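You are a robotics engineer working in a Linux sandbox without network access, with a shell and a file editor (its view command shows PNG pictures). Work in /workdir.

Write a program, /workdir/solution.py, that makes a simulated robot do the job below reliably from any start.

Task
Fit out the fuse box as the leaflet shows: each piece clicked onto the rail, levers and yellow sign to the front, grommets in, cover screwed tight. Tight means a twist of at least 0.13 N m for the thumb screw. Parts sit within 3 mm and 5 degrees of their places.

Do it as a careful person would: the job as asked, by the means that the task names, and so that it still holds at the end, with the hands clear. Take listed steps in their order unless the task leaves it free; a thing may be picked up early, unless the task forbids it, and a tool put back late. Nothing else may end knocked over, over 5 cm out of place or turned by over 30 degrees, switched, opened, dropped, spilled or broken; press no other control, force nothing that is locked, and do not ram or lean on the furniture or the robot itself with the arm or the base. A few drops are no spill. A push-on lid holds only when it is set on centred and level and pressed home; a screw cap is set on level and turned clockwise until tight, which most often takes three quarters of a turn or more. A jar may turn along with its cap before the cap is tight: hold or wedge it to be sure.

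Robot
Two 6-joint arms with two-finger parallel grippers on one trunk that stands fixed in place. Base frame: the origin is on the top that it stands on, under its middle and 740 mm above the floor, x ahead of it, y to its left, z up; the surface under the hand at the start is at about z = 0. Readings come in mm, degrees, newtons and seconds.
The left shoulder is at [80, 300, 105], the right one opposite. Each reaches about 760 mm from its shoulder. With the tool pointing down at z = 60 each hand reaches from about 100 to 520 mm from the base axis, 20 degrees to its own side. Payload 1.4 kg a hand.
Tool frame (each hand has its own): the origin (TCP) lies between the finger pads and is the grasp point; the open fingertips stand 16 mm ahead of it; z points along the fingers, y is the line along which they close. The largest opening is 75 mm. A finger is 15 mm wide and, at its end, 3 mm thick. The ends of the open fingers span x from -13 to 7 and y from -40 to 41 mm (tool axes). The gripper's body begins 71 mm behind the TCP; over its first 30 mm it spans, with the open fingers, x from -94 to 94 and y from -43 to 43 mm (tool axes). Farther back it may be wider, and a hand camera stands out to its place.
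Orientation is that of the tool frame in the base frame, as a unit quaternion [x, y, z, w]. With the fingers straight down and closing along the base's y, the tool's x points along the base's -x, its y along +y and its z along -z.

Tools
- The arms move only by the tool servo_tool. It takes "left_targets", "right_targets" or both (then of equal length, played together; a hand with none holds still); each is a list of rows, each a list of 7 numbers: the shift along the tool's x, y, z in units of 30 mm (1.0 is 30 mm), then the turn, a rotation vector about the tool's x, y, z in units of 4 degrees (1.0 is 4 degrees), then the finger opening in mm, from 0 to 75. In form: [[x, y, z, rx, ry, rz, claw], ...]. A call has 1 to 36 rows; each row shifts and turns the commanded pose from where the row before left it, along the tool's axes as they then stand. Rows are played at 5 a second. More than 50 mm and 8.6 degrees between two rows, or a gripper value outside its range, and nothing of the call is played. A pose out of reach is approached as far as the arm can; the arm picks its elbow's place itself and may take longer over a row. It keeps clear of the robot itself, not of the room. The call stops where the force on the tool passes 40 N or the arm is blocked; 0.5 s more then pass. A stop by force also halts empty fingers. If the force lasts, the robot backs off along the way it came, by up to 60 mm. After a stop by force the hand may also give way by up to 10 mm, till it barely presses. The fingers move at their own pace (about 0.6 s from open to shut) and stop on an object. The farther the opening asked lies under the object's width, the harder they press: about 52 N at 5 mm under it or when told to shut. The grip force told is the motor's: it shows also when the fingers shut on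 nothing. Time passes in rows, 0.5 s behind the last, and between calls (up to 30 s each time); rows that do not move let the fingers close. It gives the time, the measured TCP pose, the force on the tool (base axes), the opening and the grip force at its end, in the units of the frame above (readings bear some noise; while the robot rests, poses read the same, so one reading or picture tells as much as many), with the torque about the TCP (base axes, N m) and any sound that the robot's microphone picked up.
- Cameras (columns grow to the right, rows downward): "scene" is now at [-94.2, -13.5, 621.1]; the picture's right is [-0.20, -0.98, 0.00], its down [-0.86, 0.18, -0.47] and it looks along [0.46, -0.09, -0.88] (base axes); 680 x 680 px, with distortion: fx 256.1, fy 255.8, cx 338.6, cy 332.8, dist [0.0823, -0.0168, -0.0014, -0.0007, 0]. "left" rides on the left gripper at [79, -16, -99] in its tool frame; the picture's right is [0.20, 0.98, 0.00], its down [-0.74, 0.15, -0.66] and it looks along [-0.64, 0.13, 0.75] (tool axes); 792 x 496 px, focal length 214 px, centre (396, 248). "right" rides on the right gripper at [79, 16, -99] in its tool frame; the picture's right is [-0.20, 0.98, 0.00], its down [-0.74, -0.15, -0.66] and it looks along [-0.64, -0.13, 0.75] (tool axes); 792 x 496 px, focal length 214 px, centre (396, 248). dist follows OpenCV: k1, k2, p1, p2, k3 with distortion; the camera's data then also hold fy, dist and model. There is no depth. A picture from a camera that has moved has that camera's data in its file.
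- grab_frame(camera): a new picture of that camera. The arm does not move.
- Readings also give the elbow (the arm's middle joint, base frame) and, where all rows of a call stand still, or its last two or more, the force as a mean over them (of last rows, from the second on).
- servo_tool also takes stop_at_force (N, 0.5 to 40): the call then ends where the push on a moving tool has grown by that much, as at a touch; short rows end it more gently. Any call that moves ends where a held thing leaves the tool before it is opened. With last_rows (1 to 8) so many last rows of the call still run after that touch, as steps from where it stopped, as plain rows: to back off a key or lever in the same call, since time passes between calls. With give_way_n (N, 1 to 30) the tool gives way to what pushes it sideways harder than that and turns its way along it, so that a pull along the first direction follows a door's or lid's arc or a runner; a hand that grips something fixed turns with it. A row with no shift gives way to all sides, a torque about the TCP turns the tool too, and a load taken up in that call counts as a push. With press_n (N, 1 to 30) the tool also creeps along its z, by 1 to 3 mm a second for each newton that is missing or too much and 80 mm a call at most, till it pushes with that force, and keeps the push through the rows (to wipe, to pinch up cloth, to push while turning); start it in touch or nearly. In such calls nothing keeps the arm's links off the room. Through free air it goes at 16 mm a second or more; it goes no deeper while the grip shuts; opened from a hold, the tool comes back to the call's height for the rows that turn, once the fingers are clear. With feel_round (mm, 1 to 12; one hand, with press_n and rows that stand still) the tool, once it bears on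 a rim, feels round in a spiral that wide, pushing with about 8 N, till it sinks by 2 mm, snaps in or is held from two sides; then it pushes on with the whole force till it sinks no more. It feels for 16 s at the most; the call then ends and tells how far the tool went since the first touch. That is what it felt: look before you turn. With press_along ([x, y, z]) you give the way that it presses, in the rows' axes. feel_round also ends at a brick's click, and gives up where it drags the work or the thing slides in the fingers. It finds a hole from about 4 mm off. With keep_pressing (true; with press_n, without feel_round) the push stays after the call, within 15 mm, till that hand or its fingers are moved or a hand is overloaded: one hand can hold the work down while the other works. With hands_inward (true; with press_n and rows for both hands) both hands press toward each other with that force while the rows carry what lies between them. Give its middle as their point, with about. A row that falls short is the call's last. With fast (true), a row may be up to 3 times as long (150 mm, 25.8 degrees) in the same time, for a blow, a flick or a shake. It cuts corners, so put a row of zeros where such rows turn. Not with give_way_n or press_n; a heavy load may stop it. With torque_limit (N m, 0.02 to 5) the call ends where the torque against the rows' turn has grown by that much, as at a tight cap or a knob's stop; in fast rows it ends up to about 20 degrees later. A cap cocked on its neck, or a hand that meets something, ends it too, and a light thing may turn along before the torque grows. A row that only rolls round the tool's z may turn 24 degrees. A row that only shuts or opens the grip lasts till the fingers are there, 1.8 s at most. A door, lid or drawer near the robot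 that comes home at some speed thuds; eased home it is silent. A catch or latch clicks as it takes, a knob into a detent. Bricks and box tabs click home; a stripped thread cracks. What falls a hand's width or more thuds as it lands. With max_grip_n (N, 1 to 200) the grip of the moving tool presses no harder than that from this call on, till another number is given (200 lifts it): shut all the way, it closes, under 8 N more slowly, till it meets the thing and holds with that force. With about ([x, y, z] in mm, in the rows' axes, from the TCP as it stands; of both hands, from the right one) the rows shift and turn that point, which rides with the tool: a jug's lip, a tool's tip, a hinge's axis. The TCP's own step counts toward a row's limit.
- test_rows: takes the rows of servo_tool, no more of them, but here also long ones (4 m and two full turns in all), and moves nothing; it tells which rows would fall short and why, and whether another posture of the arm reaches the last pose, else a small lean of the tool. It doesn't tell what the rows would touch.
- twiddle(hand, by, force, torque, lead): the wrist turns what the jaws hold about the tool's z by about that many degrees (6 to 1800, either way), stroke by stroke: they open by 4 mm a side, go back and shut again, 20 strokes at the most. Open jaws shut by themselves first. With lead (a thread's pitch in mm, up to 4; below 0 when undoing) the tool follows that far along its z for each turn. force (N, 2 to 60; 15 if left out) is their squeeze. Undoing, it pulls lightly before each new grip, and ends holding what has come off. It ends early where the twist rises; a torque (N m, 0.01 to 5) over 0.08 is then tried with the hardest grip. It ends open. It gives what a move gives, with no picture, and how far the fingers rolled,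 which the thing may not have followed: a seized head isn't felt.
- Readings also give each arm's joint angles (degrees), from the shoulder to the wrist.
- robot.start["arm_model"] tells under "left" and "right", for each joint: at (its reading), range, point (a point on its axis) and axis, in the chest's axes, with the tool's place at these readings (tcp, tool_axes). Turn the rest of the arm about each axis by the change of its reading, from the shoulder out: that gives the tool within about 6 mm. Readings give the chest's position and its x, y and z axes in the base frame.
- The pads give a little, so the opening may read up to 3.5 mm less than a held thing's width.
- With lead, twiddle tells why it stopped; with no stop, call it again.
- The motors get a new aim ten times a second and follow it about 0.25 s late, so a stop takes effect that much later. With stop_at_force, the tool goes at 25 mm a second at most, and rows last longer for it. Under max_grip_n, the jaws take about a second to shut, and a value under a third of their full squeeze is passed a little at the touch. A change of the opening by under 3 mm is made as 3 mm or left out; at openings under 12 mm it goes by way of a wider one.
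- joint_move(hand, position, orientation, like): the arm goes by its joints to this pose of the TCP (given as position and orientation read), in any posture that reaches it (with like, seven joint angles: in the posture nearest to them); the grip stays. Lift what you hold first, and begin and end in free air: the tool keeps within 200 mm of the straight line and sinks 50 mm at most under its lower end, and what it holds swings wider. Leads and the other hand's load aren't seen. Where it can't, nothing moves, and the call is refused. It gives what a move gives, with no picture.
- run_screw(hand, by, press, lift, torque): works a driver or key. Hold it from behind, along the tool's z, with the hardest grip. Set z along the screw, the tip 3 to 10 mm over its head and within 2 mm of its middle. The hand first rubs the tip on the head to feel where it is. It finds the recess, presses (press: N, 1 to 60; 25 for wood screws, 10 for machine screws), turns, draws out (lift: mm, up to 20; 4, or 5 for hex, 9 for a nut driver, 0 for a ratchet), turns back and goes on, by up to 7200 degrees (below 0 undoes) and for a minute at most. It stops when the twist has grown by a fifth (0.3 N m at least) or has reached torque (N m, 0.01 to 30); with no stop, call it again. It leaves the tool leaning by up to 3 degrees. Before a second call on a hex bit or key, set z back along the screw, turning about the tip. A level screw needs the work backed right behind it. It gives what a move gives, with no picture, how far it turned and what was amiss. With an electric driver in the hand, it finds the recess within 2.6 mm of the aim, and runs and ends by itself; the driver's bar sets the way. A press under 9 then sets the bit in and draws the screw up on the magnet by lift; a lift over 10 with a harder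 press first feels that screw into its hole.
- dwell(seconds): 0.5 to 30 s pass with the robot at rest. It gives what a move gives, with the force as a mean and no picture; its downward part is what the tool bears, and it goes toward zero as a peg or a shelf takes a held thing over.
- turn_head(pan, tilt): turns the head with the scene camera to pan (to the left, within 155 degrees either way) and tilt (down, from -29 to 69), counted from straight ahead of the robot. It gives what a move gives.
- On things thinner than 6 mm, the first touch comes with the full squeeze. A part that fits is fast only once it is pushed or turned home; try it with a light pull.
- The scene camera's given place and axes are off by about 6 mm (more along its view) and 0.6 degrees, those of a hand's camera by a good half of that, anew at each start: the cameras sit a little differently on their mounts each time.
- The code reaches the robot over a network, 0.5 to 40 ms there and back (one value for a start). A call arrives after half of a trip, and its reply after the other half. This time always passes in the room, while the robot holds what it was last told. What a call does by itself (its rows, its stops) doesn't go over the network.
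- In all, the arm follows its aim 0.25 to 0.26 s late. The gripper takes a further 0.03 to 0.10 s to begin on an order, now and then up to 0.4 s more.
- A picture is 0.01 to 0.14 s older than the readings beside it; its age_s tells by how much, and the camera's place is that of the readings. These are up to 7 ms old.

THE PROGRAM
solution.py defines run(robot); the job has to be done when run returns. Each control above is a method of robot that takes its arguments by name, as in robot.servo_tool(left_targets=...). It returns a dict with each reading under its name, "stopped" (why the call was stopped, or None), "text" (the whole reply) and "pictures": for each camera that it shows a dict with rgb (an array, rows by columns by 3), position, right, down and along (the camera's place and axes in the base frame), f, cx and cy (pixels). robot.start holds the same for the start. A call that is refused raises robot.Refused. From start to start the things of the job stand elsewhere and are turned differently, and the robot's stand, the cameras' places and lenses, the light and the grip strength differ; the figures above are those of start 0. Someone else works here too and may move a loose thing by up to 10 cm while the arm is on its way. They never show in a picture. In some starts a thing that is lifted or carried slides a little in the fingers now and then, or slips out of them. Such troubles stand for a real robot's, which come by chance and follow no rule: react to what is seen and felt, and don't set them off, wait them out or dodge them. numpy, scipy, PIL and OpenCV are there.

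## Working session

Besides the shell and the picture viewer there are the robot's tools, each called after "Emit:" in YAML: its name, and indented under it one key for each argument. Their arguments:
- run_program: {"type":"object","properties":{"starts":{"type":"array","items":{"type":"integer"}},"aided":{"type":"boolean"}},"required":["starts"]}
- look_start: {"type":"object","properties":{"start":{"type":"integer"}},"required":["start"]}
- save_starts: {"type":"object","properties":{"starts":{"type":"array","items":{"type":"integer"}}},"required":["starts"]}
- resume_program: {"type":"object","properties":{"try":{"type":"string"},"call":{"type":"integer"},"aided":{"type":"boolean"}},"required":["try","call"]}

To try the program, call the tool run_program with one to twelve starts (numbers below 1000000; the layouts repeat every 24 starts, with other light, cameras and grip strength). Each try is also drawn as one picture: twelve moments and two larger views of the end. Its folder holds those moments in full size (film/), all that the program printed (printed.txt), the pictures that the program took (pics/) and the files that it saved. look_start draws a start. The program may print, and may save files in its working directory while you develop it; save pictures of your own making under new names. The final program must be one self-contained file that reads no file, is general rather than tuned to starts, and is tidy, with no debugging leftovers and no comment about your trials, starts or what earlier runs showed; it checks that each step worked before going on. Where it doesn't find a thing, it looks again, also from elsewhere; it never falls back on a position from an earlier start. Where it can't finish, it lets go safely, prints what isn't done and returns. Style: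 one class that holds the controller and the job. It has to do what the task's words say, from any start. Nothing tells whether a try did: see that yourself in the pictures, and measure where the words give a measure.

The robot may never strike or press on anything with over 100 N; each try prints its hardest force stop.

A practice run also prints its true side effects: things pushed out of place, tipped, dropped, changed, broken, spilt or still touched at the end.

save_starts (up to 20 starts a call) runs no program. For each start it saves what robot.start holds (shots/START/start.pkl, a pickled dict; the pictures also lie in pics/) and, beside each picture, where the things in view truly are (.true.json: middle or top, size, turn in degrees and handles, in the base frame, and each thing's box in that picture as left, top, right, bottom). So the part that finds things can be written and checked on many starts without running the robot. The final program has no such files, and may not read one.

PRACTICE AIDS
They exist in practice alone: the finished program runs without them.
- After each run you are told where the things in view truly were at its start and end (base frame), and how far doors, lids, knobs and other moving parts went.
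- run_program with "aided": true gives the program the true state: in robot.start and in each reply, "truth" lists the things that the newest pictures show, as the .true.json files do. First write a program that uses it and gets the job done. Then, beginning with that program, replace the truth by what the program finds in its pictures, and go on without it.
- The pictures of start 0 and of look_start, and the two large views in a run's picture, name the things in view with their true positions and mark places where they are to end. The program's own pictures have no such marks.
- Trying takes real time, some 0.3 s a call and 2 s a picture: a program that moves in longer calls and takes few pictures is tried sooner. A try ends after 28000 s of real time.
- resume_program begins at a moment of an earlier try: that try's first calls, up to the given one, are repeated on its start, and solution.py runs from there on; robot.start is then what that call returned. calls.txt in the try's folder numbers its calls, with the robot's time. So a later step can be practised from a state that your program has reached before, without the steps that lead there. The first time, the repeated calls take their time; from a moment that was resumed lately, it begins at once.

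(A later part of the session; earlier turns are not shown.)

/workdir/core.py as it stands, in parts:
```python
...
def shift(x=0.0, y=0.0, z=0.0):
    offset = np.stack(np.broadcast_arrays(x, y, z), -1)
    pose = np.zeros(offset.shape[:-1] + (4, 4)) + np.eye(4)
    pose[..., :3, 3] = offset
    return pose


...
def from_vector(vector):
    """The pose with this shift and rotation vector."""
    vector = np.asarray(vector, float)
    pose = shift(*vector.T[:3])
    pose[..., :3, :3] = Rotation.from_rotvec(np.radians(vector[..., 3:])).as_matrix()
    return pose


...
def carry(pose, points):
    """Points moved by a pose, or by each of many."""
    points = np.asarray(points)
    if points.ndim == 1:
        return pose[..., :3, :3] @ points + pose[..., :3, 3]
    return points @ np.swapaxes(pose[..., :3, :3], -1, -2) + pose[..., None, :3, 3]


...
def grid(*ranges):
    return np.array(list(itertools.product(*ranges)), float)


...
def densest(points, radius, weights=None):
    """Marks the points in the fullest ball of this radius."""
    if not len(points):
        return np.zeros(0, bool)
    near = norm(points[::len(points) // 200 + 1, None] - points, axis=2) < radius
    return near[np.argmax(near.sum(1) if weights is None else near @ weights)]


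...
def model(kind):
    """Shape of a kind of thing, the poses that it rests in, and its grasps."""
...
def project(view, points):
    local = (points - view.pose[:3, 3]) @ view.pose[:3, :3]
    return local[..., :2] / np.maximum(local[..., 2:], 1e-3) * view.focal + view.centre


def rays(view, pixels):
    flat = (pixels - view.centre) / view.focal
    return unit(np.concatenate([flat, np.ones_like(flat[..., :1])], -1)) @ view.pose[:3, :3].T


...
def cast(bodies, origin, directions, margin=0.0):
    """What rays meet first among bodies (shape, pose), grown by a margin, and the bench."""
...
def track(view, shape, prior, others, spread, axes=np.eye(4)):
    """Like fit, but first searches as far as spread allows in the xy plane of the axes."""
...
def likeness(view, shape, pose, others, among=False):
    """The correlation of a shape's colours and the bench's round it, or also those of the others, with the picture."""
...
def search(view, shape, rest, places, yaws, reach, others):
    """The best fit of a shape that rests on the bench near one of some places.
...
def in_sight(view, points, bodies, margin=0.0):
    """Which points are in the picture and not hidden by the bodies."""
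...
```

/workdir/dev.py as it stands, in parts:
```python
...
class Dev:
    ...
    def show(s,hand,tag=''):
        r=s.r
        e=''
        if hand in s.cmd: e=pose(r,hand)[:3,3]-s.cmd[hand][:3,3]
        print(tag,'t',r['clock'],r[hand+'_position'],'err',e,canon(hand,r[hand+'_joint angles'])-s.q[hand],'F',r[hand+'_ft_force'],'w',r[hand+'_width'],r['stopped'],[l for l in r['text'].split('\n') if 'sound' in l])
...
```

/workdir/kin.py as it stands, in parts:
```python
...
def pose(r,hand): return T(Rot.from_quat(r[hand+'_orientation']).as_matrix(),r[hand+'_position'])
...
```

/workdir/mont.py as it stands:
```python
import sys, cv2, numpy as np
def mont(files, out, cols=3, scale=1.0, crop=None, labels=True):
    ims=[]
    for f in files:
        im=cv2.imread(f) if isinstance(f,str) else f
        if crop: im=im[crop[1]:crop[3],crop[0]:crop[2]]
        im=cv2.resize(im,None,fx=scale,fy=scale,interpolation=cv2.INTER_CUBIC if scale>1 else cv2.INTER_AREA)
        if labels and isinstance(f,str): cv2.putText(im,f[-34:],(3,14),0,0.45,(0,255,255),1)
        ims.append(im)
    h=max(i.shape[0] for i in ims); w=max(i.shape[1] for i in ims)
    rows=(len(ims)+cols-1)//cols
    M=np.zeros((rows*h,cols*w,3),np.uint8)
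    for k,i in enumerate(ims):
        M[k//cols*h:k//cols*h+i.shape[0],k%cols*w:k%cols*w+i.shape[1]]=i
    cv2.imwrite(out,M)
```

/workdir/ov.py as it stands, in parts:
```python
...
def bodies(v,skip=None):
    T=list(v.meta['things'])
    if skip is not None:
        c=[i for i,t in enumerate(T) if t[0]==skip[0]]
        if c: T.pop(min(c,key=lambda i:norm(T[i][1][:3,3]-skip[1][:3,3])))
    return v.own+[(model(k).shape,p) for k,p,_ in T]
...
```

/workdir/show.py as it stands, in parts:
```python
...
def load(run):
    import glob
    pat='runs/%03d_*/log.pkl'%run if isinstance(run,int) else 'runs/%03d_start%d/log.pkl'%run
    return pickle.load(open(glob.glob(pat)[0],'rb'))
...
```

```bash
cd /workdir; cat > t_vox.py <<'EOF'
from off import *
def ridges(image):
    fine, coarse = (cv2.GaussianBlur(np.log(image + .06), (0, 0), blur) for blur in (.8, 1.8))
    return ((fine - coarse) ** 2).mean(2) ** .5
def odd_edges(view, bodies):
    height, width = view.valid.shape
    pixels = grid(np.arange(0, height, 2), np.arange(0, width, 2))[:, ::-1] + .5
    hit = cast(bodies, view.pose[:3, 3], rays(view, pixels))
    drawn, depth = (cv2.resize(a.reshape(height // 2, width // 2, -1).astype('f4'), (width, height), interpolation=cv2.INTER_NEAREST) for a in (hit.colour, hit.depth))
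    known = cv2.dilate((cv2.Canny((np.log(drawn+.06)*60+190).astype('u1'), 12, 20) > 0).astype('u1'), np.ones((5, 5), 'u1'))
    seen = cv2.Canny((np.log(cv2.GaussianBlur(view.image,(0,0),.8) + .06) * 60 + 190).astype('u1'), 10, 22, L2gradient=True) > 0
    odd = seen & (known == 0)
    return odd, known>0, cv2.erode(depth, np.ones((3,3),'u1'))
def lumps(views, bodies, points, show=None):
    votes, looks = np.zeros((2, len(points)))
    for view, B in zip(views, bodies):
        odd, known, depth = odd_edges(view, B)
        near = cv2.dilate(odd.astype('u1'), np.ones((3, 3), 'u1')).astype('f4')
        busy = cv2.blur(near, (25, 25))
        u, v = np.clip(project(view, points) + .5, 0, view.size - 1).astype(int).T
        shows = (u > 0) & (v > 0) & (u < view.size[0] - 1) & (v < view.size[1] - 1) & (depth[v, u] > norm(points - view.pose[:3, 3], axis=1) + 8)
        hit = near[v, u] > 0
        votes += shows * np.where(hit, -np.log(np.clip(busy[v, u], .15, 1)), np.where(known[v,u], 0, -.5)); looks += shows & hit
        if show is not None:
            im = (view.image[:, :, ::-1] * 160).astype('u1'); im[odd] = (0, 255, 255); show.append(cv2.resize(im, (560, 350), interpolation=cv2.INTER_AREA))
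    return votes, looks
CASES={'75a':('55:75',(83,84,85),(232,332,51),ORDER[2]),'75b':('55:75',(113,114,115),(232,332,51),ORDER[2]),'75c':('55:75',(141,142,143),(232,332,51),ORDER[2]),
 '75d':('55:75',(83,84,85,113,141),(232,332,51),ORDER[2]),'76':('55:76',(34,35,36,37),(401,665,35),ORDER[0]),'52':('52:21',(45,46,47),(293,677,26),ORDER[0]),'51':('51:8',(23,24,25),(335,482,85),SCREW),'77':('55:77',(118,119,120,121),(407,-518,16),SCREW)}
if __name__=='__main__':
  for name in sys.argv[1:]:
    run,ks,true,kind=CASES[name]; V=[load(run,k) for k in ks]; B=[bodies(v) for v in V]; t=time.time(); show=[]
    c=np.array(true)+(40,-30,0); P=grid(np.arange(-160,160,2.)+c[0],np.arange(-160,160,2.)+c[1],np.arange(6,112,2.))
    votes,looks=lumps(V,B,P,show); good=(looks>=3); Q=P[good]; W=votes[good]; out=[]
    for i in range(4):
        if not len(Q): break
        n=densest(Q,45 if kind!=SCREW else 16,W); m=np.average(Q[n],0,W[n]); out.append('%s w%.0f d%.0f'%(m.round(),W[n].sum(),norm(m-true))); Q,W=Q[~n],W[~n]
    print(name,good.sum(),'%.1fs'%(time.time()-t),' | '.join(out))
    if name=='75a': mont(show,'v/a.png',3)
EOF
python t_vox.py 75a 75b 75c 75d 76 52 51 77
```

```text
75a 2301 3.1s [235. 390.  54.] w2241 d58 | [337. 438.  46.] w1650 d149 | [231. 315.  57.] w1558 d18 | [313. 282.  90.] w789 d103
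75b 3310 3.3s [244. 390.  43.] w2462 d60 | [407. 412.  50.] w2247 d192 | [327. 234.  57.] w1383 d137 | [234. 276.  65.] w1307 d57
75c 2615 3.6s [238. 368.  55.] w1962 d37 | [341. 433.  49.] w1943 d149 | [333. 255.  67.] w1338 d128 | [229. 307.  56.] w1006 d26
75d 13879 5.5s [241. 372.  55.] w9818 d41 | [338. 430.  48.] w7383 d144 | [340. 250.  54.] w5172 d136 | [231. 298.  61.] w4418 d35
76 6183 3.2s [423. 675.  47.] w9493 d27 | [388. 632.  28.] w4436 d36 | [369. 691.  32.] w4001 d41 | [414. 728.  27.] w1535 d65
52 880 2.5s [303. 694.  42.] w1990 d25 | [301. 635.  29.] w397 d43 | [370. 593.  67.] w161 d121 | [260. 704.  24.] w132 d43
51 35768 5.4s [502. 419. 102.] w1979 d179 | [494. 320.  90.] w1621 d227 | [496. 349.  86.] w1621 d209 | [448. 326. 100.] w1577 d193
77 24873 6.4s [ 405. -517.   20.] w1594 d4 | [ 467. -426.   29.] w1507 d111 | [ 466. -469.   26.] w1581 d77 | [ 456. -419.   70.] w1383 d123
```

View /workdir/v/a.png

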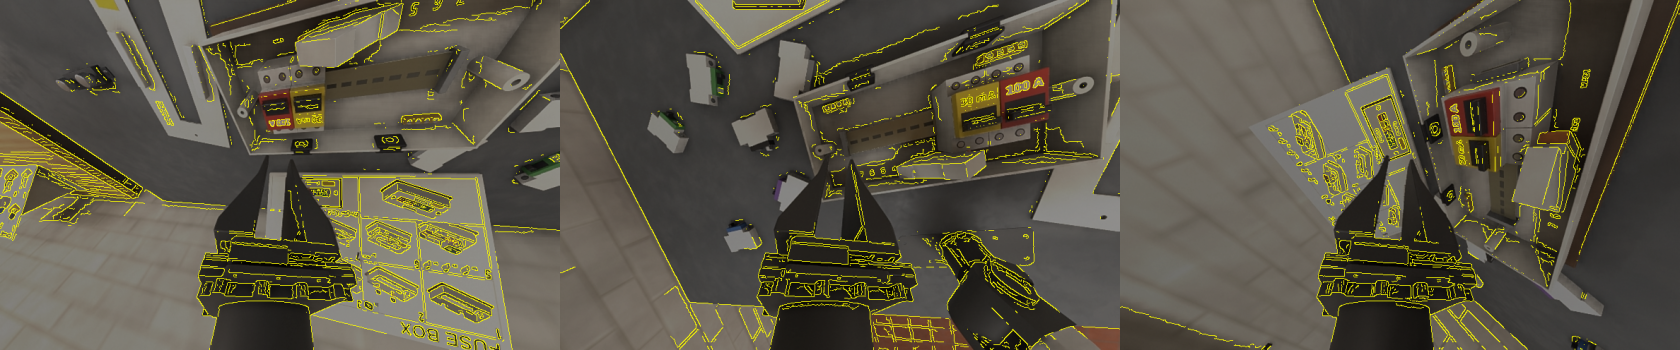

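```bash
cd /workdir; cat > t_ask2.py <<'EOF'
from off import *
from t_vox import CASES
def lies_of(kind):
    ups = grid(*[np.arange(-2, 3)] * 3)
    ups = ups[(abs(ups).max(1) == 2) & (ups[:, X] * 5 + ups[:, Y] >= 0) & ((ups[:, Y] == 0) | (kind != SCREW))]
    return [from_vector([0,0,0,*Rotation.align_vectors((0, 0, 1), up * (-1, 1, 1))[0].as_rotvec(degrees=True)]) for up in ups], ups
def merit(view,shape,found,others): return found.count ** .5 * found.support * max(likeness(view, shape, found.pose, others, True), .1)
def agree(V,kind,pose):
    shape=model(kind).shape; M=[]
    for v in V:
        O=bodies(v)
        if in_sight(v, carry(pose, shape.corners), O).mean() > .2:
            f=track(v, shape, pose, O, (3,3,2,2,2,2)); M.append('%.2f*%.2f'%(f.support,likeness(v,shape,f.pose,O,True)))
    return ' '.join(M)
if __name__=='__main__':
  for name in sys.argv[1:]:
    run,ks,true,kind=CASES[name]; V=[load(run,k) for k in ks]; shape=model(kind).shape; true=np.array(true,float)
    place=true+(-25,20,0); place[2]=FLOOR if name[:2]=='75' else RIM+4 if name=='51' else 0
    L,U=lies_of(kind)
    for v in V[:3]:
        t=time.time(); O=bodies(v); F=[]
        for rest in L:
            rest=shift(z=place[Z]-carry(rest,shape.corners)[:,Z].min())@rest
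            F.append(search(v,shape,rest,[place[:2]],np.arange(0,360,18),45,O))
        t1=time.time()-t
        F=sorted(F,key=lambda f:-merit(v,shape,f,O))[:8]
        F=[fit(v,shape,f.pose@w,O,FREELY,reaches=(7,5,3,2,2)) for f in F for w in MIRROR[:1+(kind!=SCREW)]]
        F.sort(key=lambda f:-merit(v,shape,f,O)); f=F[0]
        print(name,v.k,len(L),'%.0fs %.0fs'%(t1,time.time()-t),' '.join('%.1f/d%.0f'%(merit(v,shape,f,O),norm(carry(f.pose,shape.middle)-true)) for f in F[:5]),'up',f.pose[2,:3],'|',agree(V,kind,f.pose),flush=True)
EOF
(python t_ask2.py 75a 75c 52 77 > /tmp/a1.txt &  python t_ask2.py 75b 76 51 > /tmp/a2.txt; wait); cat /tmp/a1.txt /tmp/a2.txt
```

```text
75a 83 50 11s 14s 3.6/d24 3.6/d24 1.6/d32 1.6/d32 1.5/d34 up [-0.1  0.4 -0.9] | 0.07*0.02 0.73*0.07
75a 84 50 23s 27s 5.1/d4 5.1/d4 1.8/d3 1.8/d3 1.7/d14 up [ 0.   0.7 -0.7] | 0.73*0.39 0.85*0.48 0.68*0.38
75a 85 50 22s 27s 3.0/d5 2.6/d5 1.4/d35 1.4/d35 1.2/d24 up [-0.  -0.7 -0.7] | 0.73*0.38 0.85*0.48 0.66*0.44
75c 141 50 19s 23s 2.2/d33 2.2/d33 2.2/d32 2.2/d32 1.9/d34 up [ 0.4  0.7 -0.7] | 0.54*0.45 0.06*0.13
75c 142 50 15s 20s 3.9/d4 3.9/d4 1.4/d22 1.3/d22 1.1/d5 up [ 0.  -0.7 -0.7] | 0.89*0.37 0.74*0.45 0.63*0.38
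75c 143 50 21s 29s 3.2/d5 3.2/d5 1.3/d32 1.2/d32 1.0/d20 up [-0.   0.7 -0.7] | 0.89*0.38 0.74*0.44 0.65*0.43
52 45 50 15s 18s 2.6/d10 2.5/d11 1.7/d14 1.7/d14 1.5/d15 up [-0.9  0.4  0. ] | 0.43*0.66 0.12*0.70 0.25*0.71
52 46 50 20s 25s 14.7/d1 13.0/d1 1.4/d13 1.4/d13 1.4/d7 up [-0.9  0.   0.3] | 0.76*0.78 1.00*0.94 0.91*0.74
52 47 50 23s 28s 12.1/d1 7.4/d1 3.5/d23 3.5/d23 3.2/d43 up [-0.9  0.   0.3] | 0.76*0.78 1.00*0.94 0.91*0.74
77 118 9 8s 9s 5.8/d8 4.1/d2 3.3/d2 2.6/d8 2.3/d8 up [ 0.  -0.1  1. ] | 0.86*0.63 0.30*0.02 0.48*-0.03 0.35*0.55
77 119 9 5s 6s 3.6/d42 3.3/d49 3.1/d5 1.8/d42 1.0/d46 up [-0.7  0.  -0.7] | 0.16*0.37 0.08*0.83
77 120 9 10s 11s 4.5/d10 3.7/d5 3.3/d37 2.0/d5 1.7/d37 up [ 0. -0.  1.] | 0.87*0.62 0.57*-0.06 0.74*0.64 0.31*0.26
75b 113 50 21s 25s 2.9/d5 2.6/d29 2.6/d29 2.6/d6 2.3/d28 up [ 0.  -0.7 -0.7] | 0.80*0.42 0.70*0.53 0.79*0.71
75b 114 50 21s 25s 4.5/d5 4.0/d5 3.2/d34 3.1/d39 2.9/d34 up [ 0.   0.7 -0.7] | 0.84*0.37 0.75*0.52 0.76*0.70
75b 115 50 20s 22s 5.4/d85 5.4/d57 5.4/d57 5.1/d85 2.7/d40 up [-0.7  0.7 -0. ] | 0.00*0.23 0.69*0.60
76 34 50 19s 21s 9.9/d9 8.4/d10 8.3/d7 8.0/d10 7.3/d9 up [ 1.  -0.1 -0. ] | 0.73*0.89 0.50*0.82 0.55*0.80 0.54*0.84
76 35 50 17s 20s 2.3/d6 2.2/d6 2.1/d9 2.1/d9 1.5/d11 up [ 0.9 -0.4  0. ] | 0.62*0.88 0.32*0.77 0.28*0.78 0.32*0.75
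76 36 50 18s 22s 5.6/d12 4.1/d27 3.7/d26 3.6/d10 2.8/d10 up [ 1.  -0.1  0. ] | 0.73*0.88 0.47*0.78 0.53*0.79 0.43*0.76
51 23 9 9s 9s 9.7/d5 8.5/d19 6.5/d17 5.8/d7 5.1/d26 up [-1.  0.  0.] | 0.96*0.87 0.97*0.75
51 24 9 4s 5s 0.2/d73 0.1/d64 0.1/d68 0.0/d77 0.0/d71 up [-1.  0. -0.] | 0.54*0.12 0.14*0.35 0.56*0.27
51 25 9 10s 11s 8.2/d4 5.6/d19 5.0/d9 2.4/d31 2.0/d16 up [-1. -0.  0.] | 0.95*0.88 0.96*0.76
```

```bash
cd /workdir && ls && wc -l src/*.py && cat build.sh && cat ed.py && cat dev_solution.py
```

```text
__pycache__
a_bias.py
a_bias2.py
a_cal.py
a_cal2.py
a_fr.py
a_id.py
a_kin.py
a_kin2.py
a_kin_t.py
a_kp.py
a_scr.py
a_slips.py
ba0.py
boxfits.pkl
build.sh
c_small.py
cnt.txt
core.py
core0.py
dev.py
dev_solution.py
e1.py
e2.py
ed.py
exp_screw.py
final.py
harness.py
kin.py
lay.py
lying.pkl
lying2.pkl
lying3.pkl
m_box.py
m_cov.py
m_fing.py
m_piece.py
m_piece2.py
m_small.py
mkfinal.py
models.py
mont.py
off.py
ov.py
pics
route_case.pkl
runs
sg.pkl
shots
show.py
solution.py
src
src_bak1
src_bak2
src_bak3
src_bak4
start0
t1.py
t2.py
t_73.py
t_arm.py
t_ask.py
t_ask2.py
t_bench.py
t_bench2.py
t_box.py
t_cams.py
t_cap.py
t_cap2.py
t_cap3.py
t_dbg.py
t_g.py
t_g2.py
t_g3.py
t_g4.py
t_g5.py
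t_grip.py
t_held.py
t_hold.py
t_id.py
t_leaf.py
t_look.py
t_map.py
t_piv.py
t_plan.py
t_probe.py
t_probe2.py
t_probe3.py
t_probe4.py
t_rect.py
t_route.py
t_route2.py
t_s.py
t_s10.py
t_s11.py
t_s2.py
t_s3.py
t_s4.py
t_s5.py
t_s6.py
t_s7.py
t_s8.py
t_s9.py
t_scene.py
t_scr.py
t_sg.py
t_sg2.py
t_str.py
t_str2.py
t_stray.py
t_top.py
t_vox.py
t_wall.py
v
vis.py
   173 src/1_geometry.py
   312 src/2_shapes.py
   333 src/3_vision.py
  1087 src/4_class.py
   309 src/5_job.py
  2214 total
#!/bin/bash
cd /workdir && cat src/1_*.py src/2_*.py src/3_*.py src/4_*.py src/5_*.py > core.py 2>/dev/null
import glob
def sub(old,new,count=1):
    hits=[f for f in sorted(glob.glob('/workdir/src/*.py')) if old in open(f).read()]
    assert len(hits)==1 and open(hits[0]).read().count(old)==count,(hits,old[:70])
    s=open(hits[0]).read(); open(hits[0],'w').write(s.replace(old,new))
def method(name,new):
    """replace a whole def (method or function) by new text"""
    import re
    for f in sorted(glob.glob('/workdir/src/*.py')):
        s=open(f).read(); m=re.search(r'^( *)def %s\(.*?\n(?:(?:\1 +.*)?\n)*'%name,s,re.M)
        if m:
            tail=len(m[0])-len(m[0].rstrip('\n'))
            open(f,'w').write(s[:m.start()]+(new.strip('\n')+'\n'*tail if new else '')+s[m.end():]); return
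    raise KeyError(name)
import sys; sys.path.insert(0,'/workdir')
from harness import *
def run(robot): full(robot)
```

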